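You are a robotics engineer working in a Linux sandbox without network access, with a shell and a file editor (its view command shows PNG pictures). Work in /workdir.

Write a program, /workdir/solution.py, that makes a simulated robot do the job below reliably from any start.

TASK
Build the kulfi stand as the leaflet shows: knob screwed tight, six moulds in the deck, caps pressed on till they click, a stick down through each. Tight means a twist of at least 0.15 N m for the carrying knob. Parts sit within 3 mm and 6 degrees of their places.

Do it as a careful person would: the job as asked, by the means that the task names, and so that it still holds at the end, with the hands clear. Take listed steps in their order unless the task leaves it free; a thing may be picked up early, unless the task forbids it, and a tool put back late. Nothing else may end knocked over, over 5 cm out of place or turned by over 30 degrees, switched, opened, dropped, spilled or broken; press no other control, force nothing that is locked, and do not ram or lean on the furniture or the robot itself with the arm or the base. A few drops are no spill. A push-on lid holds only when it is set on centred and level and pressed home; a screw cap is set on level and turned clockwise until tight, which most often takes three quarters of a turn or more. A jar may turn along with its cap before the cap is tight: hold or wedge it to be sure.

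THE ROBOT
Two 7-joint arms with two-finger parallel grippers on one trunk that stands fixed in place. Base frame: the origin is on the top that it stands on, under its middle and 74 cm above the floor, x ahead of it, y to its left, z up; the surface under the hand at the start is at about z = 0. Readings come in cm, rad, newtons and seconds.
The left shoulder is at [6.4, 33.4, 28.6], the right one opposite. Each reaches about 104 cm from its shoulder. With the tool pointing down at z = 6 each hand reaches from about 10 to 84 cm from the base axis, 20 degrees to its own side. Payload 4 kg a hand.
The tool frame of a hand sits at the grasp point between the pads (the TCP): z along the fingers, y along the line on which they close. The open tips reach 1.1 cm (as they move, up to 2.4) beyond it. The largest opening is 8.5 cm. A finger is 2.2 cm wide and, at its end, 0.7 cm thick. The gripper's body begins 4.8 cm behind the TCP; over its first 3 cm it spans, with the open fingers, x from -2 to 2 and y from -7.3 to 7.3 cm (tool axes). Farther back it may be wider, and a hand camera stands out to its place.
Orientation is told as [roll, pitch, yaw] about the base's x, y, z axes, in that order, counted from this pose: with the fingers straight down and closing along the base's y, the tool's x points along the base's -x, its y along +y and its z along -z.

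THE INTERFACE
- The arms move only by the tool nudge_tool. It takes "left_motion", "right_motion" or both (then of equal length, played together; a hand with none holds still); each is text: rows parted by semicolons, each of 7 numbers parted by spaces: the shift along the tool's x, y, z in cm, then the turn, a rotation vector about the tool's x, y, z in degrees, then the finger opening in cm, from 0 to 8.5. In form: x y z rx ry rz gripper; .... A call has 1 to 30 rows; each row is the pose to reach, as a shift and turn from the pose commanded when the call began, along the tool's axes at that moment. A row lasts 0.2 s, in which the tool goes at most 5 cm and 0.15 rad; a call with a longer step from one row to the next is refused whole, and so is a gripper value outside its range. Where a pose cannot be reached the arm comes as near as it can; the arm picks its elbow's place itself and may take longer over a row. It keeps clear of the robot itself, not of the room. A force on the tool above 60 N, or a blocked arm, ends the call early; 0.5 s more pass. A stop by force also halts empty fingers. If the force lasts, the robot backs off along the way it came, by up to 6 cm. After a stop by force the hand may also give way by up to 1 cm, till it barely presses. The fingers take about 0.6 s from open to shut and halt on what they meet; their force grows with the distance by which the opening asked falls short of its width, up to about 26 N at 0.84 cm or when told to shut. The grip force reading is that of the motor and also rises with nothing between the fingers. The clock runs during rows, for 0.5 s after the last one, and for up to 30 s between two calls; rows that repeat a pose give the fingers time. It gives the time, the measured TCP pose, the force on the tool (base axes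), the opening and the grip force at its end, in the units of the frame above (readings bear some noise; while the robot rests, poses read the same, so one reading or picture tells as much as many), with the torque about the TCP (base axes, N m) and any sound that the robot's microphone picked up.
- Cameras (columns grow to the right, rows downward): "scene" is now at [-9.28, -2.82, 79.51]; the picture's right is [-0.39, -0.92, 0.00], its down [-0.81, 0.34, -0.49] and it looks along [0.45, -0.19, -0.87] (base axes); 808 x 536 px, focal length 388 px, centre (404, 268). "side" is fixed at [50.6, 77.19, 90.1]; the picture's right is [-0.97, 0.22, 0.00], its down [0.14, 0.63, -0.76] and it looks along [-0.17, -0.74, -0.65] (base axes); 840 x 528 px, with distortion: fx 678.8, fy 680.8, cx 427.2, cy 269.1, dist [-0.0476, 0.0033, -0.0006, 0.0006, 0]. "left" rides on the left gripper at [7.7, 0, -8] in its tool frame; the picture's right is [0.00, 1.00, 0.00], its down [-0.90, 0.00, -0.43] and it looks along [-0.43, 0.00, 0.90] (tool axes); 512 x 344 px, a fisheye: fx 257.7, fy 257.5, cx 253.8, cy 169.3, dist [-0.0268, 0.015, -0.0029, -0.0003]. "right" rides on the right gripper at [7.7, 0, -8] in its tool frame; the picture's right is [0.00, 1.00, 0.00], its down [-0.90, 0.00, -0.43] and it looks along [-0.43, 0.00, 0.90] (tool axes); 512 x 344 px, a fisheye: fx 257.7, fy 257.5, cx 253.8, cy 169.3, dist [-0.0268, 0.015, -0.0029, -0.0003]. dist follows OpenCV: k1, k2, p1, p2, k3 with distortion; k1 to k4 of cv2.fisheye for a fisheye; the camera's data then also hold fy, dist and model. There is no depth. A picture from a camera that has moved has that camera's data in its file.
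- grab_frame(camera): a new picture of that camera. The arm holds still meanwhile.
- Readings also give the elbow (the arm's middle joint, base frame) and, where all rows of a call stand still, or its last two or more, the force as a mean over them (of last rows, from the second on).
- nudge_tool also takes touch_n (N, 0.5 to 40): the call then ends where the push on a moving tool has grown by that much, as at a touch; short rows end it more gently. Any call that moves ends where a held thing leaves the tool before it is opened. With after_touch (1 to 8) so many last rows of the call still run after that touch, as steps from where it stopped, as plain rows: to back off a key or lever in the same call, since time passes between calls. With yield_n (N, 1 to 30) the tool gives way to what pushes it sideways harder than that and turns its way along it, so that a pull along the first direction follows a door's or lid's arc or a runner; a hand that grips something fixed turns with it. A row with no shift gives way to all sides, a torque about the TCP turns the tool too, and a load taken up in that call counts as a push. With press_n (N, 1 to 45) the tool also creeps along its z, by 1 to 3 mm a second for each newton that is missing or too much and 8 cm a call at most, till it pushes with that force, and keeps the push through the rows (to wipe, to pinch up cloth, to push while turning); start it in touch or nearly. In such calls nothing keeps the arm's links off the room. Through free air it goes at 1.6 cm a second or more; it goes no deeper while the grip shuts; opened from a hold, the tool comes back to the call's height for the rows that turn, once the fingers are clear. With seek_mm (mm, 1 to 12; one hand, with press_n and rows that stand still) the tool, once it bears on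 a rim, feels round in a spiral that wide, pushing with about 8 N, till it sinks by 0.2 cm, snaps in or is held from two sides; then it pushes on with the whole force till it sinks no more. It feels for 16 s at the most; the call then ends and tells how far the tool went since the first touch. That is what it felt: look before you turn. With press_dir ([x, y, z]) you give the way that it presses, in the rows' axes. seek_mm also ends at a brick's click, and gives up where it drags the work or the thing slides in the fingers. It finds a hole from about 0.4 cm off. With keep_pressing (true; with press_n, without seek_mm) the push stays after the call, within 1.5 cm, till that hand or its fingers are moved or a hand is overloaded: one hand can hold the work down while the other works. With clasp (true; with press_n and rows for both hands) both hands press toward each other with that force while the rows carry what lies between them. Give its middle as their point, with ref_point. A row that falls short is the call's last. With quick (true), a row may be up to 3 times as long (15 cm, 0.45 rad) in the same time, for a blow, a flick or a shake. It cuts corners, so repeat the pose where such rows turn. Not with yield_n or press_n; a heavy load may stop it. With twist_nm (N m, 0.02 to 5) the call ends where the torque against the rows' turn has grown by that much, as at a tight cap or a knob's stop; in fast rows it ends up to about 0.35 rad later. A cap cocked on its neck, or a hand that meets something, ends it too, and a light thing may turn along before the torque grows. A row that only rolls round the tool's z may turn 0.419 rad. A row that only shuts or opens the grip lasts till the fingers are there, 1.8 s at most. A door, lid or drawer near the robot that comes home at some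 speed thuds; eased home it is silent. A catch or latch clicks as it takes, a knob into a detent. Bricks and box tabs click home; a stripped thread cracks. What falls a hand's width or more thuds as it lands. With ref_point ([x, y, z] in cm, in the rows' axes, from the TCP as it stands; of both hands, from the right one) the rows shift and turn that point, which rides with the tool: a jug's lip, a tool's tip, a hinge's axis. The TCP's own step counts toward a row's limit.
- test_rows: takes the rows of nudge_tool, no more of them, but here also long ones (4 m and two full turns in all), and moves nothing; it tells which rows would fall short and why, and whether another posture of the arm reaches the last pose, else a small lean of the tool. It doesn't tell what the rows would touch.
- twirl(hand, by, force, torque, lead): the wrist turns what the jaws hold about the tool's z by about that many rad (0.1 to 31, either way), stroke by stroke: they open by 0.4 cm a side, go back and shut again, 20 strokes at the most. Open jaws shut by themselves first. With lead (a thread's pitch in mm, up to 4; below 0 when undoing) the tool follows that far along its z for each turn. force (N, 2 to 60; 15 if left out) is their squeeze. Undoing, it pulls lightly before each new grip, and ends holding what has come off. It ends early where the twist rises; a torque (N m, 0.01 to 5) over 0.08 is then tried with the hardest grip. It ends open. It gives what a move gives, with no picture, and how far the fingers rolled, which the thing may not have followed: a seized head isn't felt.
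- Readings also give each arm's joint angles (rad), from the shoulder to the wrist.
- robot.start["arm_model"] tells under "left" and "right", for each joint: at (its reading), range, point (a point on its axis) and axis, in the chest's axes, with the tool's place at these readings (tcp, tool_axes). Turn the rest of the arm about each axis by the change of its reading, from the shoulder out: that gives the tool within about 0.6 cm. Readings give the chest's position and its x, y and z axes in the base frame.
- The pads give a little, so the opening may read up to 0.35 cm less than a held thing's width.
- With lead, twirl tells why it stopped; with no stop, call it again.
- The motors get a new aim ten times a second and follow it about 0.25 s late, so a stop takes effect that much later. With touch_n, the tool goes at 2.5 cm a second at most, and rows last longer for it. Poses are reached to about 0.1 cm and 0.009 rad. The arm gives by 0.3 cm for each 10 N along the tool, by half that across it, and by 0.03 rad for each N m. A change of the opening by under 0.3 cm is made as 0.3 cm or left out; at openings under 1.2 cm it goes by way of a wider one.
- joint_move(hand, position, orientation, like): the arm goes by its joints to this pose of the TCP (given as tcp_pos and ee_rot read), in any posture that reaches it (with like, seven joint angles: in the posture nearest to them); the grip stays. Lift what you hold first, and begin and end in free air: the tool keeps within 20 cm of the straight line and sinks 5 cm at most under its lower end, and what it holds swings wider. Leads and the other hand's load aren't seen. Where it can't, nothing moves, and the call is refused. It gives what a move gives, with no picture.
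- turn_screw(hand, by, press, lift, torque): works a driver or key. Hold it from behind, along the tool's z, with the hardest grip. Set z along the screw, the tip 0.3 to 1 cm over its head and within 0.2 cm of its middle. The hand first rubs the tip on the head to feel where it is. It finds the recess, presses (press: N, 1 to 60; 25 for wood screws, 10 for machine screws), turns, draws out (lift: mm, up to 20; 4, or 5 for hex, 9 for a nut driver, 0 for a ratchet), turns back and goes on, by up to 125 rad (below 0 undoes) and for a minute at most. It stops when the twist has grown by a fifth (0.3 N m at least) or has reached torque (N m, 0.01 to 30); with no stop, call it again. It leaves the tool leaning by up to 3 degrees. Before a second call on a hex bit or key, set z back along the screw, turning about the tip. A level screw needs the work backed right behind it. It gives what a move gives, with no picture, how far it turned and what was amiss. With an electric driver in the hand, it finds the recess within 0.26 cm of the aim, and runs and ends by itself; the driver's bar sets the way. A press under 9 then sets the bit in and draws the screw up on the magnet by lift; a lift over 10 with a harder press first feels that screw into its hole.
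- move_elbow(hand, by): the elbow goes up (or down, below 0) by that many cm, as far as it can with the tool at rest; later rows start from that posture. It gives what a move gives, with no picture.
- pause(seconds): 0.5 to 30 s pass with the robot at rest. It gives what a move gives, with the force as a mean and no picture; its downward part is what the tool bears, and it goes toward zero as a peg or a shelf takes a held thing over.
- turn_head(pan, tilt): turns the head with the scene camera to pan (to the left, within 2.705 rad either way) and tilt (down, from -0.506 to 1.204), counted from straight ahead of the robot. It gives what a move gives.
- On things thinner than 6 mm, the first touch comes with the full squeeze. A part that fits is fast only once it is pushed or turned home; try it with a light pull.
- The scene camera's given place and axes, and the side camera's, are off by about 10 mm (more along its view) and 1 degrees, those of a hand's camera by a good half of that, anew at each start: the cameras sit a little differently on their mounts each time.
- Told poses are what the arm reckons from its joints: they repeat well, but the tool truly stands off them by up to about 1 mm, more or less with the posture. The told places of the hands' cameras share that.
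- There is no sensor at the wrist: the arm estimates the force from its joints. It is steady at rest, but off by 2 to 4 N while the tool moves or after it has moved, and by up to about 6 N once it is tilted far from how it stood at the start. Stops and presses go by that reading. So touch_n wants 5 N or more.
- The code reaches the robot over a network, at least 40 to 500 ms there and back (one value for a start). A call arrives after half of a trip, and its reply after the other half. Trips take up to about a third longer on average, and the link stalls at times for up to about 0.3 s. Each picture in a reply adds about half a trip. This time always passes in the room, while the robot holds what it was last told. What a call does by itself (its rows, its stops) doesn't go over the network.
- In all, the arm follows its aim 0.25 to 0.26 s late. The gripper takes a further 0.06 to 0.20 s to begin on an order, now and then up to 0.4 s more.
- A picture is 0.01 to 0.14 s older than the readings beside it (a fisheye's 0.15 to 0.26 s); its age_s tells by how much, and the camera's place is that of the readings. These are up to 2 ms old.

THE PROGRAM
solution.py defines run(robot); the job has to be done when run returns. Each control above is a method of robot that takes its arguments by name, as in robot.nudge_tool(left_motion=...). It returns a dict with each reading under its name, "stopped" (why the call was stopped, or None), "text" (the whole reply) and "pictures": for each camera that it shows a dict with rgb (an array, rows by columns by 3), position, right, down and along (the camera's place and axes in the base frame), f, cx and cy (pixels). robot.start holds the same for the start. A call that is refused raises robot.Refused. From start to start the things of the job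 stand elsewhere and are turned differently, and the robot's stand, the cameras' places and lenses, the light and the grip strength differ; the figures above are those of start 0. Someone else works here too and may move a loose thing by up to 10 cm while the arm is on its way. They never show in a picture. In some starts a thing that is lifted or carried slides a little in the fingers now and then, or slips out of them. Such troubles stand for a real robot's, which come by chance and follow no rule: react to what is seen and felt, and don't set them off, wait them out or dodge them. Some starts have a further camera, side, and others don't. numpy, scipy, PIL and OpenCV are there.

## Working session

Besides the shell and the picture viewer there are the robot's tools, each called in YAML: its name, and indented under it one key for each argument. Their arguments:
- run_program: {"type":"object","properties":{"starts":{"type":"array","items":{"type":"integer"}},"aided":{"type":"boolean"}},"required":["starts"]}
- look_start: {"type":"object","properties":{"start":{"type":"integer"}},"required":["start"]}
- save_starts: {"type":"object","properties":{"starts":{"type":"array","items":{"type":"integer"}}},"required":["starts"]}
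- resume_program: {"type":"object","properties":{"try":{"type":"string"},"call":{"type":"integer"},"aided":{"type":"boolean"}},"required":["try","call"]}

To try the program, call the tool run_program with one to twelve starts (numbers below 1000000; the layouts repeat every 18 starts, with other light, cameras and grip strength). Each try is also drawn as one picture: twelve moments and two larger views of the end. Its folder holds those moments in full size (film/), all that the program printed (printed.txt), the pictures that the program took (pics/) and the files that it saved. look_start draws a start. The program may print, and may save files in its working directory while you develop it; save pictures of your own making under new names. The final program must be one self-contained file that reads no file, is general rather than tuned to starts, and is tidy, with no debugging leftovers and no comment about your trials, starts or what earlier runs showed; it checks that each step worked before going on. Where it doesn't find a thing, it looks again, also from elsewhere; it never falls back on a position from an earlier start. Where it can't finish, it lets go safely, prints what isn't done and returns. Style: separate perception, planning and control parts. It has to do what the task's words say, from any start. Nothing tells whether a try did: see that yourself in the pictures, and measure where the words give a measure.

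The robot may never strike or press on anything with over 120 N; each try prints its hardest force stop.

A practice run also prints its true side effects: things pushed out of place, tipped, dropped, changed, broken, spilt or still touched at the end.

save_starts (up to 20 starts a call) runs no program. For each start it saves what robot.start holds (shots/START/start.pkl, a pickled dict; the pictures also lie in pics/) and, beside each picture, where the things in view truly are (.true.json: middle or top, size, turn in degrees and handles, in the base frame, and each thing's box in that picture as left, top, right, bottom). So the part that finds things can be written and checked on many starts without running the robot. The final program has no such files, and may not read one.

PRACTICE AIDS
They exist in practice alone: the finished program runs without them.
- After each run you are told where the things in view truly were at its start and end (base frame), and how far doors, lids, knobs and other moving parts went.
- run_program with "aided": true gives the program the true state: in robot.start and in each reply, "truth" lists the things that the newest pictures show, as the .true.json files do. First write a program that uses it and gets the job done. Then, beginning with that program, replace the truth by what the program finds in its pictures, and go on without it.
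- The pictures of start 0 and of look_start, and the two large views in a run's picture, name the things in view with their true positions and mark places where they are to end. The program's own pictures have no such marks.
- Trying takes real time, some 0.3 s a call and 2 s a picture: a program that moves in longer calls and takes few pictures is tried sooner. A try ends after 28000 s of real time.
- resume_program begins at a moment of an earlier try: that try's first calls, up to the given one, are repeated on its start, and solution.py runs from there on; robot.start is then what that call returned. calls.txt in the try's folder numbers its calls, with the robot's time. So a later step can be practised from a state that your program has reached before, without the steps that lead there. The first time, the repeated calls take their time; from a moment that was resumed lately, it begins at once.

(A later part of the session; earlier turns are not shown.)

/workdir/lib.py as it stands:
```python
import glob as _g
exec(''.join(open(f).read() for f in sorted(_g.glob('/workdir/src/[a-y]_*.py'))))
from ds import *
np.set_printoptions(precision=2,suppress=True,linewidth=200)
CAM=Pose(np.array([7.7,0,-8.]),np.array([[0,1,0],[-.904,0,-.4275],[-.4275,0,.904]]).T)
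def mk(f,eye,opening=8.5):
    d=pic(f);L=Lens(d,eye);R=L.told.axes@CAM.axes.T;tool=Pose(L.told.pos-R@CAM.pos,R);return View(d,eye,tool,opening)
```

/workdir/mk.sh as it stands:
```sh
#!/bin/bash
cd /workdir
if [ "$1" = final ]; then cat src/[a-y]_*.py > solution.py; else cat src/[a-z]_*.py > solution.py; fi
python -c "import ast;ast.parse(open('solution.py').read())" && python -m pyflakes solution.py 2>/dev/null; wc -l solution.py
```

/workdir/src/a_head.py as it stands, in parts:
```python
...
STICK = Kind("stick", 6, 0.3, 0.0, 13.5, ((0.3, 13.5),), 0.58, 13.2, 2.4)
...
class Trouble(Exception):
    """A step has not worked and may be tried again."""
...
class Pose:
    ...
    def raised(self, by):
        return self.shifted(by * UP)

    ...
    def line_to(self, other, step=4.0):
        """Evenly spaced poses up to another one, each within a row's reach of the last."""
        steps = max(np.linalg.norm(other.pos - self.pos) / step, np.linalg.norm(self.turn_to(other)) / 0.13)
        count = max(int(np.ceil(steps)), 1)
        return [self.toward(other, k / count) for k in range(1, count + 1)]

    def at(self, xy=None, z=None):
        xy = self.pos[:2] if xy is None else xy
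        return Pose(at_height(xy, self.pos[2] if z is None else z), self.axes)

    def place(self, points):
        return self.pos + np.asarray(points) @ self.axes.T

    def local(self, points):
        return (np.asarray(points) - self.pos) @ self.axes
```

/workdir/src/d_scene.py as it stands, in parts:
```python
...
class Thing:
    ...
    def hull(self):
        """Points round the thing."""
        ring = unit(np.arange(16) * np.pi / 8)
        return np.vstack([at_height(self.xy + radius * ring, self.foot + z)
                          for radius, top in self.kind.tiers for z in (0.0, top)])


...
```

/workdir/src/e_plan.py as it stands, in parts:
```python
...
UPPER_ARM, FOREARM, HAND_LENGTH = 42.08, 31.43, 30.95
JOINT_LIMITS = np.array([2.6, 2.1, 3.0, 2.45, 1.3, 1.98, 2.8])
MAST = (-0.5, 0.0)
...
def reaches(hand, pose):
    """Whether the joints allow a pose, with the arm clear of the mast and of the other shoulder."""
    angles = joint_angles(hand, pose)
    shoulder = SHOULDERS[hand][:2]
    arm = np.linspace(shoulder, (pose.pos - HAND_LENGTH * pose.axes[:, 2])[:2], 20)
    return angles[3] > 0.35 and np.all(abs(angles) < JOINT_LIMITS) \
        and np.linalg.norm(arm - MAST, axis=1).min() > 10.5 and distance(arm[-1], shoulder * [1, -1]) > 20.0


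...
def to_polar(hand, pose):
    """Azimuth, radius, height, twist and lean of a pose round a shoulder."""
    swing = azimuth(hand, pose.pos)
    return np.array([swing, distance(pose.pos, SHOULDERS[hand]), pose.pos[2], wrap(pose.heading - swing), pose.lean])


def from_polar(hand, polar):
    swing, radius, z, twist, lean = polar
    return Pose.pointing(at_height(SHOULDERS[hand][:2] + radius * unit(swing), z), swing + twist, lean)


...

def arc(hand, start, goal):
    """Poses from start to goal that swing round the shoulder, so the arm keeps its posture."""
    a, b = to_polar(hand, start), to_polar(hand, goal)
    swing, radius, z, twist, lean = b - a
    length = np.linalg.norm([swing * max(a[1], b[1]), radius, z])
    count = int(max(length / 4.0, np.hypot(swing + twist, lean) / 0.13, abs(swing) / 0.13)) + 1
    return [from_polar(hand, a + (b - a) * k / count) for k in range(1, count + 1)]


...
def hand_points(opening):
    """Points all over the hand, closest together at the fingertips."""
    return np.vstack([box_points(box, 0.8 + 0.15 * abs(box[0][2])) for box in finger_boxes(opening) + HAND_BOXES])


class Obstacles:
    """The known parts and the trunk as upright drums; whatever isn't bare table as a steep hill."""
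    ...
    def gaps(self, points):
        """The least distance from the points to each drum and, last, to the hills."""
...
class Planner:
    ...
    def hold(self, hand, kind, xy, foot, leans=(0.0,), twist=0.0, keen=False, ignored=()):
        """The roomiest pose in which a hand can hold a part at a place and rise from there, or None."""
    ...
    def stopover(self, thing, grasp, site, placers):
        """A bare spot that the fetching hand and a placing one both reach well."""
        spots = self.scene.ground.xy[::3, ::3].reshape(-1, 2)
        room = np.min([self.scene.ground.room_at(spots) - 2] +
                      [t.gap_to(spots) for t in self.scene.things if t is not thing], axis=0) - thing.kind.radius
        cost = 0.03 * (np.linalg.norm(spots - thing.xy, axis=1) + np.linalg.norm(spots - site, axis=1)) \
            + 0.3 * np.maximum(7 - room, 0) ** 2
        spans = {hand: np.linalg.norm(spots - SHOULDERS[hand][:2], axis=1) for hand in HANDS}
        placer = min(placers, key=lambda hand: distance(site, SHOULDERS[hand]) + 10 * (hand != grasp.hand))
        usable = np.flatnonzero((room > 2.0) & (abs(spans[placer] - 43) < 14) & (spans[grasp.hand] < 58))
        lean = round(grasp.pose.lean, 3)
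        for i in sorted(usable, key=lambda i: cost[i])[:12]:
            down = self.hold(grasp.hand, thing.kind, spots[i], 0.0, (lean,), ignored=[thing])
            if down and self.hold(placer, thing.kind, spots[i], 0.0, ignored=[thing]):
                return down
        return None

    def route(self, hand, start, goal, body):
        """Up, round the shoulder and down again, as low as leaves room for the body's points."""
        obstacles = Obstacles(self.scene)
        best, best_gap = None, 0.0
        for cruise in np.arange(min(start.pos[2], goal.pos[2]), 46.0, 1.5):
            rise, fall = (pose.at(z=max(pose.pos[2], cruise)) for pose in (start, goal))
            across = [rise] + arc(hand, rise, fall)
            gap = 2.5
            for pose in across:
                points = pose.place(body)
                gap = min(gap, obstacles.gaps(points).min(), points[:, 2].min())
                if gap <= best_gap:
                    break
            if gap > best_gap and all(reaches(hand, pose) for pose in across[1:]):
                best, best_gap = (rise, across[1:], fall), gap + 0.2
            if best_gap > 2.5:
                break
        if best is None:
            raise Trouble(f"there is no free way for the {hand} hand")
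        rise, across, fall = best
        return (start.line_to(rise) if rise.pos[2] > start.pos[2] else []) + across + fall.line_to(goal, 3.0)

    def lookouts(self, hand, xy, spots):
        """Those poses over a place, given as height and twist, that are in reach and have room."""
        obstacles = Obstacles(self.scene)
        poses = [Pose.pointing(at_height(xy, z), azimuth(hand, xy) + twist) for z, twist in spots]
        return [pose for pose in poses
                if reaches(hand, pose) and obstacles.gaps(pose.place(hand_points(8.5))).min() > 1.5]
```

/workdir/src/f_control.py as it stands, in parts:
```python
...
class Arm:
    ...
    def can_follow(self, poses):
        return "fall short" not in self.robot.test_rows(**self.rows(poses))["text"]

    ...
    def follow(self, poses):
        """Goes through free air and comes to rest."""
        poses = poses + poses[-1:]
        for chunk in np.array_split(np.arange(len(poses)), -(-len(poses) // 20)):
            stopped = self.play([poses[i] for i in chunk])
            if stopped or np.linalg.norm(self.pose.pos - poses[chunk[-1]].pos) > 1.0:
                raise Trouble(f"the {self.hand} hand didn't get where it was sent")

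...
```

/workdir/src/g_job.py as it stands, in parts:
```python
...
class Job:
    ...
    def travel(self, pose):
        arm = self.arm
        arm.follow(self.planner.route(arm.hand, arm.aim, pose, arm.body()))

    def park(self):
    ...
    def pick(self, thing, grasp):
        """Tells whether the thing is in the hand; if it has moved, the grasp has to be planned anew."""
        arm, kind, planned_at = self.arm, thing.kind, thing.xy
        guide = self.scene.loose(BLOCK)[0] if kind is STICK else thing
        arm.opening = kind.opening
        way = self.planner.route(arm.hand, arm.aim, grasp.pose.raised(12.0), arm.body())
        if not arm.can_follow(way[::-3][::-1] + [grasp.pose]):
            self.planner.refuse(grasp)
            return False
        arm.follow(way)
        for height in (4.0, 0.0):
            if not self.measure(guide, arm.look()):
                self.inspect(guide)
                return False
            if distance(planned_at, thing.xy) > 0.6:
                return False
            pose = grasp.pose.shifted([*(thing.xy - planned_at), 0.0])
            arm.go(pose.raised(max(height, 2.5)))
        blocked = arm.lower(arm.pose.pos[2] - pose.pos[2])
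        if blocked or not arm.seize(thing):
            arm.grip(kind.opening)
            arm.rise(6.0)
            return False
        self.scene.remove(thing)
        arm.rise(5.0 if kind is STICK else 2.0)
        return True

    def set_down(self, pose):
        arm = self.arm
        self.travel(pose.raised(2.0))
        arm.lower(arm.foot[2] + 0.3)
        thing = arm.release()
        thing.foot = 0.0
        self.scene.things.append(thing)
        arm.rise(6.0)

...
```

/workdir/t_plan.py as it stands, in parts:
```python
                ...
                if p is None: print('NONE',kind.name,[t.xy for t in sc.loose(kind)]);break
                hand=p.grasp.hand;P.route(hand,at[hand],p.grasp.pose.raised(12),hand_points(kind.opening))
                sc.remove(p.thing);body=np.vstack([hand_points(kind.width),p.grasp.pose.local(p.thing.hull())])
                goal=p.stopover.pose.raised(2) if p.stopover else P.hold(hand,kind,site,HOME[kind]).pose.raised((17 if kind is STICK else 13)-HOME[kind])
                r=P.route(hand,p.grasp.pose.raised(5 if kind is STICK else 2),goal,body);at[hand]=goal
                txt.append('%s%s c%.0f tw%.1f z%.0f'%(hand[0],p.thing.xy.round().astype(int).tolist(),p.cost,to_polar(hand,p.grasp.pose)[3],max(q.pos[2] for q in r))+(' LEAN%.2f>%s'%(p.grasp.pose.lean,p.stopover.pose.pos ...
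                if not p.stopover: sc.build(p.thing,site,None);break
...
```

```bash
cd /workdir && python - <<'EOF'
s=open('src/e_plan.py').read()
s=s.replace("JOINT_LIMITS = np.array([2.6, 2.1, 3.0, 2.45, 1.3, 1.98, 2.8])","JOINT_LIMITS = np.array([2.6, 2.1, 3.0, 2.5, 1.3, 1.98, 2.8])")
s=s.replace("shoulder * [1, -1]) > 20.0","shoulder * [1, -1]) > 16.0")
s=s.replace('''def arc(hand, start, goal):
    """Poses from start to goal that swing round the shoulder, so the arm keeps its posture."""
    a, b = to_polar(hand, start), to_polar(hand, goal)
    swing, radius, z, twist, lean = b - a
    length = np.linalg.norm([swing * max(a[1], b[1]), radius, z])
    count = int(max(length / 4.0, np.hypot(swing + twist, lean) / 0.13, abs(swing) / 0.13)) + 1
    return [from_polar(hand, a + (b - a) * k / count) for k in range(1, count + 1)]
''','''def arc(hand, start, goal, bulge=0.0):
    """Poses from start to goal that swing round the shoulder, so the arm keeps its posture."""
    a, b = to_polar(hand, start), to_polar(hand, goal)
    swing, radius, z, twist, lean = b - a
    length = np.linalg.norm([swing * (max(a[1], b[1]) + bulge), abs(radius) + np.pi * bulge, z])
    count = int(max(length / 4.0, np.hypot(swing + twist, lean) / 0.13, abs(swing) / 0.13)) + 1
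    return [from_polar(hand, a + (b - a) * share + [0, bulge * np.sin(np.pi * share), 0, 0, 0])
            for share in np.arange(1, count + 1) / count]
''')
a=s.index("    def route(self");b=s.index("    def lookouts(")
s=s[:a]+'''    def route(self, hand, start, goal, body, ignored=()):
        """Up, round the shoulder and down again, as low as leaves room for the body's points; or None."""
        obstacles = Obstacles(self.scene, ignored)
        best, best_gap = None, 0.0
        for bulge, cruise in product((0.0, 5.0, 10.0), np.arange(min(start.pos[2], goal.pos[2]), 44.0, 1.5)):
            rise, fall = (pose.at(z=max(pose.pos[2], cruise)) for pose in (start, goal))
            across = arc(hand, rise, fall, bulge)
            gap = 2.5
            for pose in [rise] + across:
                points = pose.place(body)
                gap = min(gap, obstacles.gaps(points).min(), points[:, 2].min())
                if gap <= best_gap:
                    break
            if gap > best_gap and all(reaches(hand, pose) for pose in across[2:]):
                best, best_gap = start.line_to(rise) + across + fall.line_to(goal, 3.0), gap + 0.3
            if best_gap > 2.5:
                break
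        return best

'''+s[b:]
s=s.replace('''        lean = round(grasp.pose.lean, 3)
        for i in sorted(usable, key=lambda i: cost[i])[:12]:
            down = self.hold(grasp.hand, thing.kind, spots[i], 0.0, (lean,), ignored=[thing])
            if down and self.hold(placer, thing.kind, spots[i], 0.0, ignored=[thing]):
                return down''','''        twist, lean = to_polar(grasp.hand, grasp.pose)[3:].round(3)
        body = np.vstack([hand_points(thing.kind.width), grasp.pose.local(thing.hull())])
        for i in sorted(usable, key=lambda i: cost[i])[:12]:
            down = self.hold(grasp.hand, thing.kind, spots[i], 0.0, (lean,), twist, ignored=[thing])
            if down and self.hold(placer, thing.kind, spots[i], 0.0, ignored=[thing]) \\
                    and self.route(grasp.hand, grasp.pose.raised(3.0), down.pose.raised(3.0), body, [thing]):
                return down''')
open('src/e_plan.py','w').write(s)
s=open('src/g_job.py').read()
s=s.replace('''        arm.follow(self.planner.route(arm.hand, arm.aim, pose, arm.body()))
''','''        way = self.planner.route(arm.hand, arm.aim, pose, arm.body())
        if way is None:
            raise Trouble(f"there is no free way for the {arm.hand} hand")
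        arm.follow(way)
''').replace("if not arm.can_follow(way[::-3]","if way is None or not arm.can_follow(way[::-3]").replace("self.travel(pose.raised(2.0))","self.travel(pose.raised(3.0))").replace("arm.rise(5.0 if kind is STICK else 2.0)","arm.rise(6.5 if kind is STICK else 3.0)")
open('src/g_job.py','w').write(s)
s=open('t_plan.py').read()
s=s.replace("hand=p.grasp.hand;P.route(hand,at[hand],p.grasp.pose.raised(12),hand_points(kind.opening))","hand=p.grasp.hand\n                if not P.route(hand,at[hand],p.grasp.pose.raised(12),hand_points(kind.opening)): txt.append('NOWAY')")
s=s.replace("raised(2)","raised(3)").replace("5 if kind is STICK else 2","6.5 if kind is STICK else 3").replace("max(q.pos[2] for q in r))","max(q.pos[2] for q in r) if r else -99)")
open('t_plan.py','w').write(s)
EOF
python t_plan.py 1 6 7 8 9 10 11 12 2>&1 | grep -v "==.*\[\]" | sed 's/ z[0-9]\+//g; s/ tw-\?0.0//g; s/, /,/g' | awk '!/stick/ || /NOWAY|-99|NONE/'
```

```text
   deck 0.1s r[45,7] c1
   knob 0.2s r[12,-43] c7 LEAN-0.50>[ 30. -52.]; r[30,-52] c1
   mould 0.9s r[49,-13] c0; r[28,-4] c0; r[30,5] c0; r[29,-37] c0 tw-0.6; r[11,-2] c1 tw-1.2; r[10,-12] c5 LEAN-0.20>[21. -7.]; r[21,-7] c1
   cap 1.7s r[54,-57] c1; r[21,-57] c1; r[45,-60] c1; r[51,-31] c2 tw-0.8; r[23,-45] c5 LEAN-0.20>[ 27. -55.]; r[27,-55] c1; r[20,-23] c10 tw1.5 LEAN-0.65>[21. -6.]; r[21,-7] c1
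   deck 0.1s l[43,27] c6
   knob 0.1s l[45,9] c4 tw-2.0
   mould 0.8s l[37,9] c2; l[21,0] c2 tw0.4; l[17,13] c2; l[12,0] c2 tw0.6; l[25,20] c3; l[14,20] c8 LEAN-0.35>[21. 11.]; l[21,11] c3
   cap 2.7s l[16,-20] c3; r[56,-33] c4; r[11,-9] c5 LEAN-0.20>[21.  5.]; r[21,5] c0; r[22,-34] c6 tw-0.6 LEAN-0.35>[21.  5.]; r[21,5] c0; r[5,-19] c7 tw-0.4 LEAN-0.50>[21.  5.]; r[21,5] c0; r[26,-44] c10 tw1.8 LEAN-0.65>[ 55. -35.]; r[54,-34] c1
   deck 0.1s r[48,2] c1
   knob 0.2s r[52,-44] c6 tw1.2
   mould 0.5s r[49,-13] c0; r[40,-12] c0; r[26,-19] c0; r[28,-8] c0; r[18,-10] c1; r[24,5] c1
   cap 1.4s r[31,-52] c1 tw-0.4; r[53,-60] c1 tw0.2; r[28,-64] c1 tw0.2; r[7,-55] c5 LEAN-0.20>[ 21. -58.]; r[21,-58] c1; r[19,-43] c6 LEAN-0.35>[ 30. -52.]; r[30,-52] c0; r[15,-23] c7 LEAN-0.50>[ 30. -13.]; r[30,-13] c1
   deck 0.1s r[43,2] c1
   knob 0.1s r[56,-59] c1
   mould 1.5s r[39,-12] c0; r[31,-13] c0; r[24,0] c0; r[18,-18] c5 LEAN-0.20>[ 24. -10.]; r[24,-10] c0; r[15,-37] c7 LEAN-0.50>[ 24. -10.]; r[24,-10] c1; r[1,-13] c9 tw-1.8 LEAN-0.65>[ 25. -10.]; r[24,-10] c1
   cap 0.9s r[27,-47] c0; r[27,-58] c1; r[15,-56] c1; r[7,-63] c1 tw0.6; r[36,-48] c1 tw-2.6; r[29,-67] c1 tw2.2
   deck 0.1s l[50,23] c6
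   knob 0.2s r[46,-28] c4 tw1.0
   mould 0.7s r[41,6] c0 tw-0.6; r[34,10] c0; r[19,-7] c0; r[23,10] c0; r[15,6] c1; r[30,22] c2
   cap 3.4s r[49,-39] c1; r[23,-26] c5 LEAN-0.20>[21. -4.]; r[21,-4] c0; r[14,-14] c5 LEAN-0.20>[21. -4.]; r[21,-4] c0; l[22,-17] c5; r[15,-44] c10 tw0.8 LEAN-0.50>[21. -6.]; r[21,-7] c0; r[15,-33] c8 LEAN-0.65>[21. -6.]; r[21,-7] c0
   deck 0.1s r[48,-17] c1
   knob 0.0s r[47,-36] c1 tw-0.8
   mould 1.0s r[35,-33] c0; r[28,-13] c1; r[17,-7] c1; r[24,-29] c5 LEAN-0.20>[ 36. -34.]; r[36,-34] c0; r[24,-43] c5 LEAN-0.20>[ 36. -34.]; r[36,-34] c1; r[14,-21] c6 LEAN-0.35>[ 36. -34.]; r[36,-34] c1
   cap 1.0s r[19,-65] c1; r[26,-76] c1; r[9,-72] c1; r[36,-75] c1 tw-2.2; r[15,-44] c7 LEAN-0.50>[ 21. -58.]; r[21,-58] c0; r[54,-77] c8 tw0.8
   deck 0.2s r[51,13] c7
   knob 0.3s r[14,-40] c7 LEAN-0.50>[15. -1.]; r[15,-1] c1 tw0.4
   mould 1.7s r[40,-4] c0; r[24,-7] c0; r[30,4] c0; r[25,-25] c5 LEAN-0.20>[30. -4.]; r[30,-4] c0; r[26,-35] c5 LEAN-0.20>[33. -4.]; r[33,-4] c0; r[8,18] c6 tw-1.4 LEAN-0.20>[21.  2.]; r[21,2] c1
   cap 1.8s r[35,-53] c1; r[25,-16] c1 tw1.6; r[37,-38] c2 tw-2.6; r[26,-45] c5 LEAN-0.20>[ 33. -46.]; r[33,-46] c1; r[13,-25] c7 LEAN-0.50>[ 24. -10.]; r[24,-10] c0; r[5,-46] c7 LEAN-0.50>[ 33. -46.]; r[33,-46] c0
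   deck 0.1s r[52,-7] c1
   knob 0.2s r[36,-63] c1 tw-2.4
   mould 0.8s r[24,-20] c1; r[38,-24] c0 tw1.0; r[31,-10] c0; r[23,-9] c1; r[20,-32] c6 LEAN-0.35>[ 33. -19.]; r[33,-19] c0; r[11,-21] c6 LEAN-0.35>[ 33. -19.]; r[33,-19] c1
   cap 1.1s r[33,-55] c0 tw-0.2; r[22,-66] c1; r[30,-72] c1 tw0.2; r[19,-75] c2 tw2.2; r[10,-56] c5 LEAN-0.20>[ 27. -55.]; r[27,-55] c0; r[15,-48] c6 LEAN-0.35>[ 27. -55.]; r[27,-55] c0
```

```bash
cd /workdir && ./mk.sh
```

```text
1492 solution.py
```

run_program:
  starts: [1,2,8]
  aided: true

```text
start 1: the program ran to its end; ended at 828 s after 531 calls; force stops 0; side effects: none; picture: runs/012_start1/film.png
truly, at the start (base frame, cm): kulfi stand base middle [34.9, -19.8, 4.4], turned -89.0 degrees; six-hole deck middle [45.3, 6.9, 1.1], turned -91.0 degrees; kulfi mould middle [9.7, -12.1, 4.3], turned 161.0 degrees; bamboo stick middle [39.4, -38.8, 7.4], turned 96.0 degrees; kulfi mould middle [48.5, -12.6, 4.3], turned 166.0 degrees; bamboo stick middle [39.8, -43.2, 7.4], turned 96.0 degrees; kulfi mould middle [29.6, 5.4, 4.3], turned -44.0 degrees; bamboo stick middle [40.2, -47.7, 7.4], turned 96.0 degrees; kulfi mould middle [27.8, -4.0, 4.3], turned 117.0 degrees; bamboo stick middle [43.3, -38.4, 7.4], turned 96.0 degrees; kulfi mould middle [28.5, -36.4, 4.3], turned -134.0 degrees; bamboo stick middle [43.8, -42.8, 7.4], turned 96.0 degrees; kulfi mould middle [10.9, -1.9, 4.3], turned -61.0 degrees; bamboo stick middle [44.2, -47.3, 7.4], turned 96.0 degrees; carrying knob middle [12.4, -42.6, 1.4], turned 106.0 degrees; mould cap middle [50.9, -31.3, 1.0], turned 93.0 degrees
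truly, at the end (base frame, cm): kulfi stand base middle [34.3, -19.6, 4.4], turned -102.0 degrees; six-hole deck middle [34.4, -19.6, 6.5], turned -126.0 degrees; kulfi mould middle [33.6, -26.1, 4.9], turned 129.0 degrees; bamboo stick middle [39.8, -23.6, 7.8], turned 122.0 degrees; kulfi mould middle [39.7, -23.5, 4.9], turned 132.0 degrees; bamboo stick middle [35.1, -13.0, 7.8], turned 148.0 degrees; kulfi mould middle [35.1, -13.0, 4.9], turned 13.0 degrees; bamboo stick middle [29.0, -15.6, 7.8], turned 156.0 degrees; kulfi mould middle [40.4, -17.1, 4.9], turned 113.0 degrees; bamboo stick middle [40.4, -17.1, 7.8], turned 129.0 degrees; kulfi mould middle [29.0, -15.7, 4.9], turned -157.0 degrees; bamboo stick middle [28.3, -22.3, 7.8], turned 153.0 degrees; kulfi mould middle [28.3, -22.2, 4.9], turned -27.0 degrees; bamboo stick middle [33.6, -26.2, 7.8], turned 115.0 degrees; carrying knob middle [34.3, -19.6, 9.0], turned -115.0 degrees; mould cap middle [29.0, -15.7, 9.4], turned -175.0 degrees
The kulfi stand is built.

start 2: the program ran to its end; ended at 340 s after 190 calls; force stops 0; side effects: none; picture: runs/012_start2/film.png
truly, at the start (base frame, cm): kulfi stand base middle [42.0, 0.9, 4.4], turned -1.0 degrees; six-hole deck middle [41.6, 33.4, 1.1], turned 94.0 degrees; kulfi mould middle [13.8, 8.1, 4.3], turned 149.0 degrees; bamboo stick middle [42.4, -17.7, 7.4], turned 92.0 degrees; kulfi mould middle [10.1, 22.1, 4.3], turned 158.0 degrees; bamboo stick middle [42.6, -22.2, 7.4], turned 92.0 degrees; kulfi mould middle [24.0, 38.3, 4.3], turned -9.0 degrees; bamboo stick middle [42.8, -26.7, 7.4], turned 92.0 degrees; kulfi mould middle [36.3, 18.6, 4.3], turned 132.0 degrees; bamboo stick middle [46.4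, -17.5, 7.4], turned 92.0 degrees; kulfi mould middle [27.1, 7.6, 4.3], turned -106.0 degrees; bamboo stick middle [46.6, -22.0, 7.4], turned 92.0 degrees; kulfi mould middle [25.5, 14.7, 4.3], turned 85.0 degrees; bamboo stick middle [46.8, -26.5, 7.4], turned 92.0 degrees; carrying knob middle [31.1, -12.4, 1.4], turned 66.0 degrees; mould cap middle [25.7, -29.0, 1.0], turned 113.0 degrees
truly, at the end (base frame, cm): kulfi stand base middle [42.0, 1.0, 4.4], turned 0.0 degrees; six-hole deck middle [42.1, 1.0, 6.5], turned 65.0 degrees; kulfi mould middle [13.8, 8.1, 4.3], turned 149.0 degrees; bamboo stick middle [42.4, -17.7, 7.4], turned 92.0 degrees; kulfi mould middle [10.1, 22.1, 4.3], turned 158.0 degrees; bamboo stick middle [42.6, -22.2, 7.4], turned 92.0 degrees; kulfi mould middle [24.0, 38.3, 4.3], turned -9.0 degrees; bamboo stick middle [42.8, -26.7, 7.4], turned 92.0 degrees; kulfi mould middle [47.5, 4.9, 4.9], turned 43.0 degrees; bamboo stick middle [46.4, -17.5, 7.4], turned 92.0 degrees; kulfi mould middle [48.0, -1.7, 4.9], turned -95.0 degrees; bamboo stick middle [46.6, -22.0, 7.4], turned 92.0 degrees; kulfi mould middle [26.3, 15.4, 4.3], turned 96.0 degrees; bamboo stick middle [46.8, -26.5, 7.4], turned 92.0 degrees; carrying knob middle [42.0, 1.0, 9.0], turned -149.0 degrees; mould cap middle [25.7, -29.0, 1.0], turned 113.0 degrees
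trying again: the mould has slipped out of the fingers
Stopped: the mould has slipped out of the fingers. Not done: mould 3, mould 4, mould 5, mould 6, cap 1, cap 2, cap 3, cap 4, cap 5, cap 6, stick 1, stick 2, stick 3, stick 4, stick 5, stick 6.

start 8: the program ran to its end; ended at 589 s after 380 calls; force stops 0; side effects: kulfi mould5 is still touched; picture: runs/012_start8/film.png
truly, at the start (base frame, cm): kulfi stand base middle [36.8, -29.0, 4.4], turned -91.0 degrees; six-hole deck middle [42.7, 2.4, 1.1], turned -97.0 degrees; kulfi mould middle [18.1, -18.2, 4.3], turned -157.0 degrees; bamboo stick middle [43.3, -49.4, 7.4], turned 95.0 degrees; kulfi mould middle [31.2, -12.6, 4.3], turned 130.0 degrees; bamboo stick middle [43.6, -53.9, 7.4], turned 95.0 degrees; kulfi mould middle [1.2, -12.7, 4.3], turned 7.0 degrees; bamboo stick middle [44.0, -58.4, 7.4], turned 95.0 degrees; kulfi mould middle [14.8, -36.5, 4.3], turned 74.0 degrees; bamboo stick middle [47.3, -49.1, 7.4], turned 95.0 degrees; kulfi mould middle [38.9, -12.3, 4.3], turned 81.0 degrees; bamboo stick middle [47.6, -53.6, 7.4], turned 95.0 degrees; kulfi mould middle [24.4, -0.3, 4.3], turned 86.0 degrees; bamboo stick middle [48.0, -58.0, 7.4], turned 95.0 degrees; carrying knob middle [55.8, -59.3, 1.4], turned 154.0 degrees; mould cap middle [27.5, -46.9, 1.0], turned 0.0 degrees
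truly, at the end (base frame, cm): kulfi stand base middle [36.5, -28.9, 4.4], turned -95.0 degrees; six-hole deck middle [36.6, -29.0, 6.5], turned -141.0 degrees; kulfi mould middle [18.1, -18.2, 4.3], turned -157.0 degrees; bamboo stick middle [43.3, -49.4, 7.4], turned 95.0 degrees; kulfi mould middle [39.7, -28.4, 7.4], turned -170.0 degrees; bamboo stick middle [43.6, -53.9, 7.4], turned 95.0 degrees; kulfi mould middle [1.2, -12.7, 4.3], turned 7.0 degrees; bamboo stick middle [44.0, -58.4, 7.4], turned 95.0 degrees; kulfi mould middle [14.8, -36.5, 4.3], turned 74.0 degrees; bamboo stick middle [47.3, -49.1, 7.4], turned 95.0 degrees; kulfi mould middle [43.0, -28.0, 5.0], turned 72.0 degrees; bamboo stick middle [47.6, -53.6, 7.4], turned 95.0 degrees; kulfi mould middle [16.8, -57.0, 32.7], turned -22.0 degrees; bamboo stick middle [48.0, -58.0, 7.4], turned 95.0 degrees; carrying knob middle [36.5, -28.9, 9.0], turned -69.0 degrees; mould cap middle [27.5, -46.9, 1.0], turned 0.0 degrees
trying again: the mould didn't go in
trying again: the mould isn't in its place
trying again: the mould didn't go in
trying again: the mould didn't go in
trying again: the mould didn't go in
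trying again: the mould didn't go in
trying again: the mould didn't go in
trying again: the mould didn't go in
Stopped: it failed again and again. Not done: mould 2, mould 3, mould 4, mould 5, mould 6, cap 1, cap 2, cap 3, cap 4, cap 5, cap 6, stick 1, stick 2, stick 3, stick 4, stick 5, stick 6.
```

```bash
cd /workdir && ls runs/012_start1 | head -20 && sed -n '1,400p' runs/012_start1/log.txt | grep -v "survey" | cut -c1-260 | sed -n '8,110p'
```

```text
calls.txt
film
film.png
log.txt
pics
printed.txt
solution.py
   # transfer deck [45.35, 6.8] cost 0.6 right twist 0.0 lean -0.00 stop None
33 69s fit_deck>take_over>look_from>travel>follow r [34.95, -19.98, 26.97] F [0.0, 0.0, 0.0] Mz 0.04 w 8.52 q3 -0.4 q7 1.0    T  base [34.9, -19.8] z0.0 y-89.0 t0
34 fit_deck>take_over>look_from>look PIC right
35 72s fit_deck>take_over>look_from>travel>follow r [34.88, -19.9, 18.97] F [-0.0, -0.0, 0.0] Mz 0.16 w 8.52 q3 -0.5 q7 1.9    T  base [34.9, -19.8] z0.0 y-89.0 t0
36 fit_deck>take_over>look_from>look PIC right
37 77s fit_deck>take_over>look_from>travel>follow r [34.93, -19.94, 18.94] F [-1.0, -2.0, 0.0] Mz 0.21 w 8.52 q3 -0.2 q7 -0.1    T  base [34.9, -19.8] z0.0 y-89.0 t0
38 fit_deck>take_over>look_from>look PIC right
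39 82s fit_deck>take_over>look_from>travel>follow r [34.91, -19.96, 19.02] F [-0.0, -2.0, -1.0] Mz -0.16 w 8.52 q3 0.1 q7 -2.1    T  base [34.9, -19.8] z0.0 y-89.0 t0
40 fit_deck>take_over>look_from>look PIC right
41 85s fit_deck>take_over>look_from>travel>follow r [34.93, -19.93, 26.97] F [-1.0, -1.0, 0.0] Mz 0.06 w 8.52 q3 0.0 q7 -1.0    T  base [34.9, -19.8] z0.0 y-89.0 t0
42 fit_deck>take_over>look_from>look PIC right
   # calibrate [0.18, 0.55, -0.04, -0.59, 0.7, 0.45]
43 87s fit_deck>inspect>look_from>travel>follow r [34.96, -19.99, 19.04] F [-0.0, -1.0, 0.0] Mz 0.02 w 8.52 q3 0.0 q7 -1.0    T  base [34.9, -19.8] z0.0 y-89.0 t0
44 fit_deck>inspect>look_from>look PIC right
   # seen_in deck at [45.32, 6.9] z0.00: [45.28, 6.88] yaw -0.008 g -0.15 sup 0.74 seen 1.00
   # seen_in base at [34.93, -19.94] z0.00: [34.92, -19.98] yaw -0.000 g -0.13 sup 1.00 seen 1.00
   # transfer deck [45.32, 6.9] cost 0.6 right twist 0.0 lean 0.00 stop None
45 fit_deck>fetch>pick>can_follow test: every row is in reach
46 91s fit_deck>fetch>pick>follow r [45.36, 6.91, 14.86] F [-0.0, -0.0, -1.0] Mz 0.09 w 4.52 q3 -0.3 q7 -0.2    T  deck [45.3, 6.9] z0.0 y-91.0 t0
47 fit_deck>fetch>pick>look PIC right
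   # seen_in deck at [45.32, 6.9] z0.00: [45.31, 6.81] yaw -0.013 g -0.05 sup 0.87 seen 0.94
   # seen_in deck at [45.32, 6.9] z0.00: [45.31, 6.81] yaw -0.013 g -0.05 sup 0.87 seen 0.94
48 92s fit_deck>fetch>pick>go>follow r [45.32, 6.82, 6.87] F [-0.0, 1.0, -0.0] Mz 0.04 w 4.52 q3 -0.3 q7 -0.2    T  deck [45.3, 6.9] z0.0 y-91.0 t0
49 fit_deck>fetch>pick>look PIC right
   # seen_in deck at [45.31, 6.81] z0.00: [45.39, 6.84] yaw -0.011 g -0.03 sup 0.75 seen 0.79
   # seen_in deck at [45.31, 6.81] z0.00: [45.39, 6.84] yaw -0.011 g -0.03 sup 0.75 seen 0.79
50 94s fit_deck>fetch>pick>go>follow r [45.43, 6.86, 5.44] F [-1.0, -0.0, -0.0] Mz 0.07 w 4.52 q3 -0.3 q7 -0.2    T  deck [45.3, 6.9] z0.0 y-91.0 t0
51 96s fit_deck>fetch>pick>lower r [45.39, 6.84, 2.86] F [-1.0, -1.0, 0.0] Mz -0.04 w 4.52 q3 -0.3 q7 -0.2 {'touch_n': 6.0}   T  deck [45.3, 6.9] z0.0 y-91.0 t0
52 97s fit_deck>fetch>pick>seize>grip r [45.4, 6.83, 2.88] F [-1.0, -1.0, 0.0] Mz -0.06 w 2.37 q3 -0.3 q7 -0.2    T  deck [45.4, 6.8] z0.0 y-91.0 t0
53 98s fit_deck>fetch>pick>rise r [45.38, 6.89, 5.85] F [-1.0, -0.0, -3.0] Mz 0.04 w 2.37 q3 -0.3 q7 -0.2    T  deck [45.4, 6.9] z3.0 y-91.0 t0
54 101s fit_deck>insert>sight>look_from>travel>follow r [27.12, -2.64, 19.42] F [-1.0, 0.0, -1.0] Mz 0.32 w 2.37 q3 -0.3 q7 -0.6    T  deck [27.1, -2.6] z16.5 y-112.0 t0; mould [27.8, -4.0] z0.0 y117.0 t0
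55 fit_deck>insert>sight>look_from>look PIC right
   # seen_in deck at [27.11, -2.65] z16.54: [27.12, -2.72] yaw -0.380 g -0.05 sup 0.83 seen 0.59
   # look offset [-0.01, 0.06, 2.88]
   # seen_in base at [34.92, -19.98] z0.00: [35.02, -19.93] yaw -0.000 g -0.14 sup 1.00 seen 0.52
56 104s fit_deck>insert>sight>travel>follow r [34.95, -19.94, 14.44] F [-1.0, -0.0, -2.0] Mz 0.11 w 2.37 q3 -0.2 q7 -0.1    T  base [34.9, -19.8] z0.0 y-89.0 t0;  deck [35.0, -19.9] z11.5 y-112.0 t0
57 104s fit_deck>insert>go>follow r [35.03, -19.84, 12.37] F [-1.0, -2.0, -2.0] Mz 0.22 w 2.37 q3 -0.2 q7 -0.1    T  base [34.9, -19.8] z0.0 y-89.0 t0;  deck [35.0, -19.8] z9.5 y-112.0 t0
58 105s fit_deck>insert>centre r [35.03, -19.84, 12.38] F [-1.0, -2.0, -2.0] Mz 0.22 w 2.37 q3 -0.2 q7 -0.1    T  base [34.9, -19.8] z0.0 y-89.0 t0;  deck [35.0, -19.8] z9.5 y-112.0 t0
59 106s fit_deck>insert>centre r [35.04, -19.84, 12.38] F [-1.0, -2.0, -2.0] Mz 0.22 w 2.37 q3 -0.2 q7 -0.1    T  base [34.9, -19.8] z0.0 y-89.0 t0;  deck [35.0, -19.8] z9.5 y-112.0 t0
60 107s fit_deck>insert>centre r [34.95, -19.96, 12.34] F [-0.0, -1.0, -2.0] Mz 0.15 w 2.37 q3 -0.2 q7 -0.1    T  base [34.9, -19.8] z0.0 y-89.0 t0;  deck [35.0, -20.0] z9.4 y-112.0 t0
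61 108s fit_deck>insert>centre r [34.99, -19.85, 12.43] F [0.0, -0.0, -3.0] Mz 0.12 w 2.37 q3 -0.2 q7 -0.1    T  base [34.9, -19.8] z0.0 y-89.0 t0;  deck [35.0, -19.8] z9.5 y-112.0 t0
62 111s fit_deck>insert>lower r [34.98, -19.82, 8.27] F [-1.0, -0.0, -1.0] Mz 0.18 w 2.37 q3 -0.1 q7 -0.1 {'touch_n': 6.0} STOP stopped in row 16 (right hand): the force on the tool changed by as much as was asked; the commanded  T  base [34.9, -19.8] z0.0 y-8
63 113s fit_deck>let_go>release>grip r [34.97, -19.82, 8.25] F [-1.0, -1.0, -0.0] Mz 0.19 w 4.52 q3 -0.1 q7 -0.1    T  base [34.9, -19.8] z0.0 y-89.0 t0;  deck [35.0, -19.8] z5.4 y-112.0 t0
64 114s fit_deck>let_go>rise r [34.96, -19.84, 14.32] F [-0.0, -1.0, -2.0] Mz -0.11 w 4.52 q3 -0.2 q7 -0.1    T  base [34.9, -19.8] z0.0 y-89.0 t0;  deck [35.0, -19.8] z5.4 y-112.0 t0
65 116s fit_deck>inspect>look_from>travel>follow r [35.07, -19.93, 19.02] F [0.0, 0.0, -1.0] Mz 0.03 w 4.52 q3 -0.2 q7 -0.0    T  base [34.9, -19.8] z0.0 y-89.0 t0;  deck [35.0, -19.8] z5.4 y-112.0 t0
66 fit_deck>inspect>look_from>look PIC right
   # seen_in deck at [35.02, -19.93] z5.40: [35.01, -19.88] yaw -0.390 g -0.05 sup 0.86 seen 0.93
   # transfer knob [12.42, -42.78] cost 7.1 right twist 0.0 lean -0.50 stop [30.24, -52.44, 3.34]
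67 fit_knob>fetch>pick>can_follow test: every row is in reach
68 120s fit_knob>fetch>pick>follow r [12.66, -43.17, 15.28] F [-1.0, 0.0, 0.0] Mz 0.10 w 4.8 q3 0.5 q7 0.2    T  knob [12.4, -42.6] z0.0 y106.0 t0
69 fit_knob>fetch>pick>look PIC right
   # seen_in knob at [12.42, -42.78] z0.00: [12.41, -42.76] yaw -0.000 g -0.13 sup 0.85 seen 1.00
70 121s fit_knob>fetch>pick>go>follow r [12.65, -43.11, 7.34] F [-0.0, 2.0, 1.0] Mz 0.13 w 4.8 q3 0.4 q7 0.3    T  knob [12.4, -42.6] z0.0 y106.0 t0
71 fit_knob>fetch>pick>look PIC right
   # seen_in knob at [12.41, -42.76] z0.00: NOT [12.4, -42.74] yaw -0.000 g -0.21 sup 0.68 seen 1.00
   # find_again knob False [12.41, -42.76]
72 124s fit_knob>fetch>pick>inspect>look_from>travel>follow r [12.35, -42.78, 27.02] F [-1.0, -0.0, -0.0] Mz 0.10 w 4.8 q3 0.3 q7 -0.3    T  knob [12.4, -42.6] z0.0 y106.0 t0
73 fit_knob>fetch>pick>inspect>look_from>look PIC right
   # seen_in knob at [12.41, -42.76] z0.00: [12.39, -42.68] yaw -0.000 g -0.05 sup 1.00 seen 1.00
   # transfer knob [12.39, -42.68] cost 7.1 right twist 0.0 lean -0.50 stop [30.24, -52.44, 3.34]
74 fit_knob>fetch>pick>can_follow test: every row is in reach
75 126s fit_knob>fetch>pick>follow r [12.7, -43.13, 15.3] F [-0.0, -0.0, -0.0] Mz 0.13 w 4.8 q3 0.6 q7 0.2    T  knob [12.4, -42.6] z0.0 y106.0 t0
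76 fit_knob>fetch>pick>look PIC right
   # seen_in knob at [12.39, -42.68] z0.00: [12.39, -42.75] yaw -0.000 g -0.13 sup 0.86 seen 1.00
77 127s fit_knob>fetch>pick>go>follow r [12.63, -43.13, 7.36] F [-3.0, -0.0, -1.0] Mz -0.06 w 4.8 q3 0.5 q7 0.4    T  knob [12.4, -42.6] z0.0 y106.0 t0
78 fit_knob>fetch>pick>look PIC right
   # seen_in knob at [12.39, -42.75] z0.00: [12.37, -42.73] yaw 0.000 g -0.21 sup 0.75 seen 1.00
79 128s fit_knob>fetch>pick>go>follow r [12.62, -43.15, 5.83] F [-1.0, -1.0, 1.0] Mz 0.00 w 4.8 q3 0.5 q7 0.4    T  knob [12.4, -42.6] z0.0 y106.0 t0
80 131s fit_knob>fetch>pick>lower r [12.66, -43.2, 3.41] F [-1.0, -0.0, 0.0] Mz 0.21 w 4.8 q3 0.4 q7 0.5 {'touch_n': 6.0}   T  knob [12.4, -42.6] z0.0 y106.0 t0
81 132s fit_knob>fetch>pick>seize>grip r [12.67, -43.21, 3.39] F [-2.0, -0.0, 0.0] Mz 0.20 w 2.92 q3 0.4 q7 0.5    T  knob [12.3, -42.7] z0.0 y108.0 t1
82 133s fit_knob>fetch>pick>rise r [12.61, -43.16, 6.35] F [-3.0, 1.0, -1.0] Mz -0.03 w 2.92 q3 0.5 q7 0.4    T  knob [12.3, -42.6] z3.0 y108.0 t1
83 136s fit_knob>fetch>set_down>travel>follow r [30.32, -52.4, 6.24] F [-1.0, 0.0, 0.0] Mz 0.06 w 2.92 q3 0.4 q7 0.1    T  knob [30.0, -51.9] z2.9 y103.0 t1
84 139s fit_knob>fetch>set_down>lower r [30.24, -52.42, 3.38] F [-2.0, -0.0, 1.0] Mz -0.11 w 2.92 q3 0.4 q7 0.1 {'touch_n': 6.0} STOP stopped in row 11 (right hand): the force on the tool changed by as much as was asked; the commanded  T  knob [29.9, -51.9] z0
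85 140s fit_knob>fetch>set_down>release>grip r [30.25, -52.42, 3.38] F [-1.0, -0.0, 1.0] Mz -0.11 w 4.84 q3 0.4 q7 0.1    T  knob [29.9, -51.9] z0.0 y103.0 t0
86 141s fit_knob>fetch>set_down>rise r [30.25, -52.42, 9.42] F [-1.0, 1.0, 0.0] Mz 0.17 w 4.84 q3 0.4 q7 0.1    T  knob [29.9, -51.9] z0.0 y103.0 t0
   # transfer knob [29.94, -51.93] cost 0.6 right twist 0.0 lean 0.00 stop None
87 fit_knob>fetch>pick>can_follow test: every row is in reach
88 144s fit_knob>fetch>pick>follow r [29.95, -51.87, 15.05] F [-1.0, -1.0, -1.0] Mz 0.09 w 4.84 q3 0.4 q7 0.2    T  knob [29.9, -51.9] z0.0 y103.0 t0
89 fit_knob>fetch>pick>look PIC right
   # seen_in knob at [29.94, -51.93] z0.00: [29.92, -51.98] yaw -0.081 g -0.04 sup 0.92 seen 1.00
90 145s fit_knob>fetch>pick>go>follow r [29.84, -51.96, 7.09] F [-1.0, -1.0, -1.0] Mz 0.11 w 4.84 q3 0.3 q7 0.4    T  knob [29.9, -51.9] z0.0 y103.0 t0
91 fit_knob>fetch>pick>look PIC right
   # seen_in knob at [29.92, -51.98] z0.00: [29.9, -51.98] yaw -0.081 g -0.08 sup 0.85 seen 1.00
92 146s fit_knob>fetch>pick>go>follow r [29.9, -52.01, 5.6] F [-1.0, -2.0, -1.0] Mz -0.02 w 4.84 q3 0.3 q7 0.4    T  knob [29.9, -51.9] z0.0 y103.0 t0
93 149s fit_knob>fetch>pick>lower r [29.91, -52.02, 3.06] F [-0.0, -1.0, -1.0] Mz 0.06 w 4.84 q3 0.2 q7 0.4 {'touch_n': 6.0}   T  knob [29.9, -51.9] z0.0 y103.0 t0
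94 150s fit_knob>fetch>pick>seize>grip r [29.93, -52.03, 3.07] F [-0.0, -1.0, -1.0] Mz 0.06 w 2.96 q3 0.2 q7 0.4    T  knob [29.9, -52.0] z0.0 y102.0 t0
95 151s fit_knob>fetch>pick>rise r [29.96, -52.08, 6.18] F [0.0, -0.0, -0.0] Mz 0.16 w 2.96 q3 0.3 q7 0.4    T  knob [29.9, -52.0] z3.1 y102.0 t0
96 155s fit_knob>insert>sight>look_from>travel>follow r [38.34, -38.87, 19.49] F [2.0, -1.0, -1.0] Mz 0.17 w 2.96 q3 0.1 q7 1.2    T stick [39.4, -38.8] z0.6 y96.0 t0;  knob [38.3, -39.0] z16.4 y-164.0 t1
97 159s fit_knob>insert>sight>look_from>travel>follow r [39.44, -22.33, 14.54] F [0.0, -1.0, 1.0] Mz 0.20 w 2.96 q3 -0.3 q7 2.2    T  knob [39.5, -22.4] z11.5 y-69.0 t1
98 fit_knob>insert>sight>look_from>look PIC right
   # seen_in knob at [39.47, -22.35] z11.47: [39.46, -22.36] yaw 3.210 g -0.17 sup 0.79 seen 0.79
   # look offset [-0.05, -0.02, 3.07]
   # seen_in deck at [35.01, -19.88] z5.40: [34.98, -19.86] yaw -0.389 g -0.04 sup 0.84 seen 0.72
99 161s fit_knob>insert>sight>travel>follow r [34.97, -19.86, 14.62] F [-0.0, -2.0, -1.0] Mz 0.09 w 2.96 q3 -0.3 q7 2.0    T  base [34.9, -19.8] z0.0 y-89.0 t0;  deck [35.0, -19.8] z5.4 y-112.0 t0;  knob [35.0, -19.9] z11.5 y-69.0 t1
100 162s fit_knob>insert>go>follow r [34.91, -19.77, 12.56] F [-0.0, -1.0, -1.0] Mz 0.06 w 2.96 q3 -0.3 q7 2.0    T  base [34.9, -19.8] z0.0 y-89.0 t0;  deck [35.0, -19.8] z5.4 y-112.0 t0;  knob [35.0, -19.8] z9.5 y-69.0 t1
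101 162s fit_knob>insert>centre r [35.01, -19.84, 12.56] F [-1.0, 0.0, -0.0] Mz 0.07 w 2.96 q3 -0.3 q7 2.0    T  base [34.9, -19.8] z0.0 y-89.0 t0;  deck [35.0, -19.8] z5.4 y-112.0 t0;  knob [35.1, -19.9] z9.5 y-70.0 t1
102 163s fit_knob>insert>centre r [35.0, -19.83, 12.56] F [-2.0, 0.0, -0.0] Mz 0.07 w 2.96 q3 -0.3 q7 2.0    T  base [34.9, -19.8] z0.0 y-89.0 t0;  deck [35.0, -19.8] z5.4 y-112.0 t0;  knob [35.1, -19.9] z9.5 y-69.0 t1
103 164s fit_knob>insert>centre r [34.89, -19.78, 12.56] F [-1.0, -1.0, -1.0] Mz 0.07 w 2.96 q3 -0.3 q7 2.0    T  base [34.9, -19.8] z0.0 y-89.0 t0;  deck [35.0, -19.8] z5.4 y-112.0 t0;  knob [35.0, -19.8] z9.5 y-69.0 t1
104 165s fit_knob>insert>centre r [34.9, -19.79, 12.55] F [-1.0, -1.0, -1.0] Mz 0.07 w 2.96 q3 -0.3 q7 2.0    T  base [34.9, -19.8] z0.0 y-89.0 t0;  deck [35.0, -19.8] z5.4 y-112.0 t0;  knob [35.0, -19.8] z9.5 y-70.0 t1
105 167s fit_knob>insert>lower r [34.89, -19.8, 11.41] F [-1.0, -0.0, -0.0] Mz 0.40 w 2.96 q3 -0.3 q7 2.0 {'touch_n': 6.0} STOP stopped in row 6 (right hand): the force on the tool changed by as much as was asked; the commanded   T  base [35.0, -19.9] z0.0 y-8
106 171s fit_knob>screw>roll r [34.75, -19.79, 11.34] F [-4.0, -0.0, -0.0] Mz 0.36 w 2.92 q3 1.6 q7 -1.0 {'twist_nm': 0.3}   T  base [34.8, -19.7] z0.0 y-90.0 t0;  deck [34.9, -19.7] z5.4 y-113.0 t0;  knob [34.8, -19.7] z8.3 y37.0 t0
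107 172s fit_knob>screw>release>grip r [34.75, -19.79, 11.34] F [0.0, -0.0, -1.0] Mz 0.33 w 4.84 q3 1.6 q7 -1.1    T  base [34.8, -19.7] z0.0 y-90.0 t0;  deck [34.9, -19.7] z5.4 y-113.0 t0;  knob [34.8, -19.7] z8.3 y37.0 t0
108 176s fit_knob>screw>roll r [35.0, -19.83, 11.33] F [-1.0, -1.0, -2.0] Mz 0.17 w 4.84 q3 -1.5 q7 1.0    T  base [34.8, -19.7] z0.0 y-90.0 t0;  deck [34.9, -19.7] z5.4 y-113.0 t0;  knob [34.8, -19.7] z8.3 y37.0 t0
```

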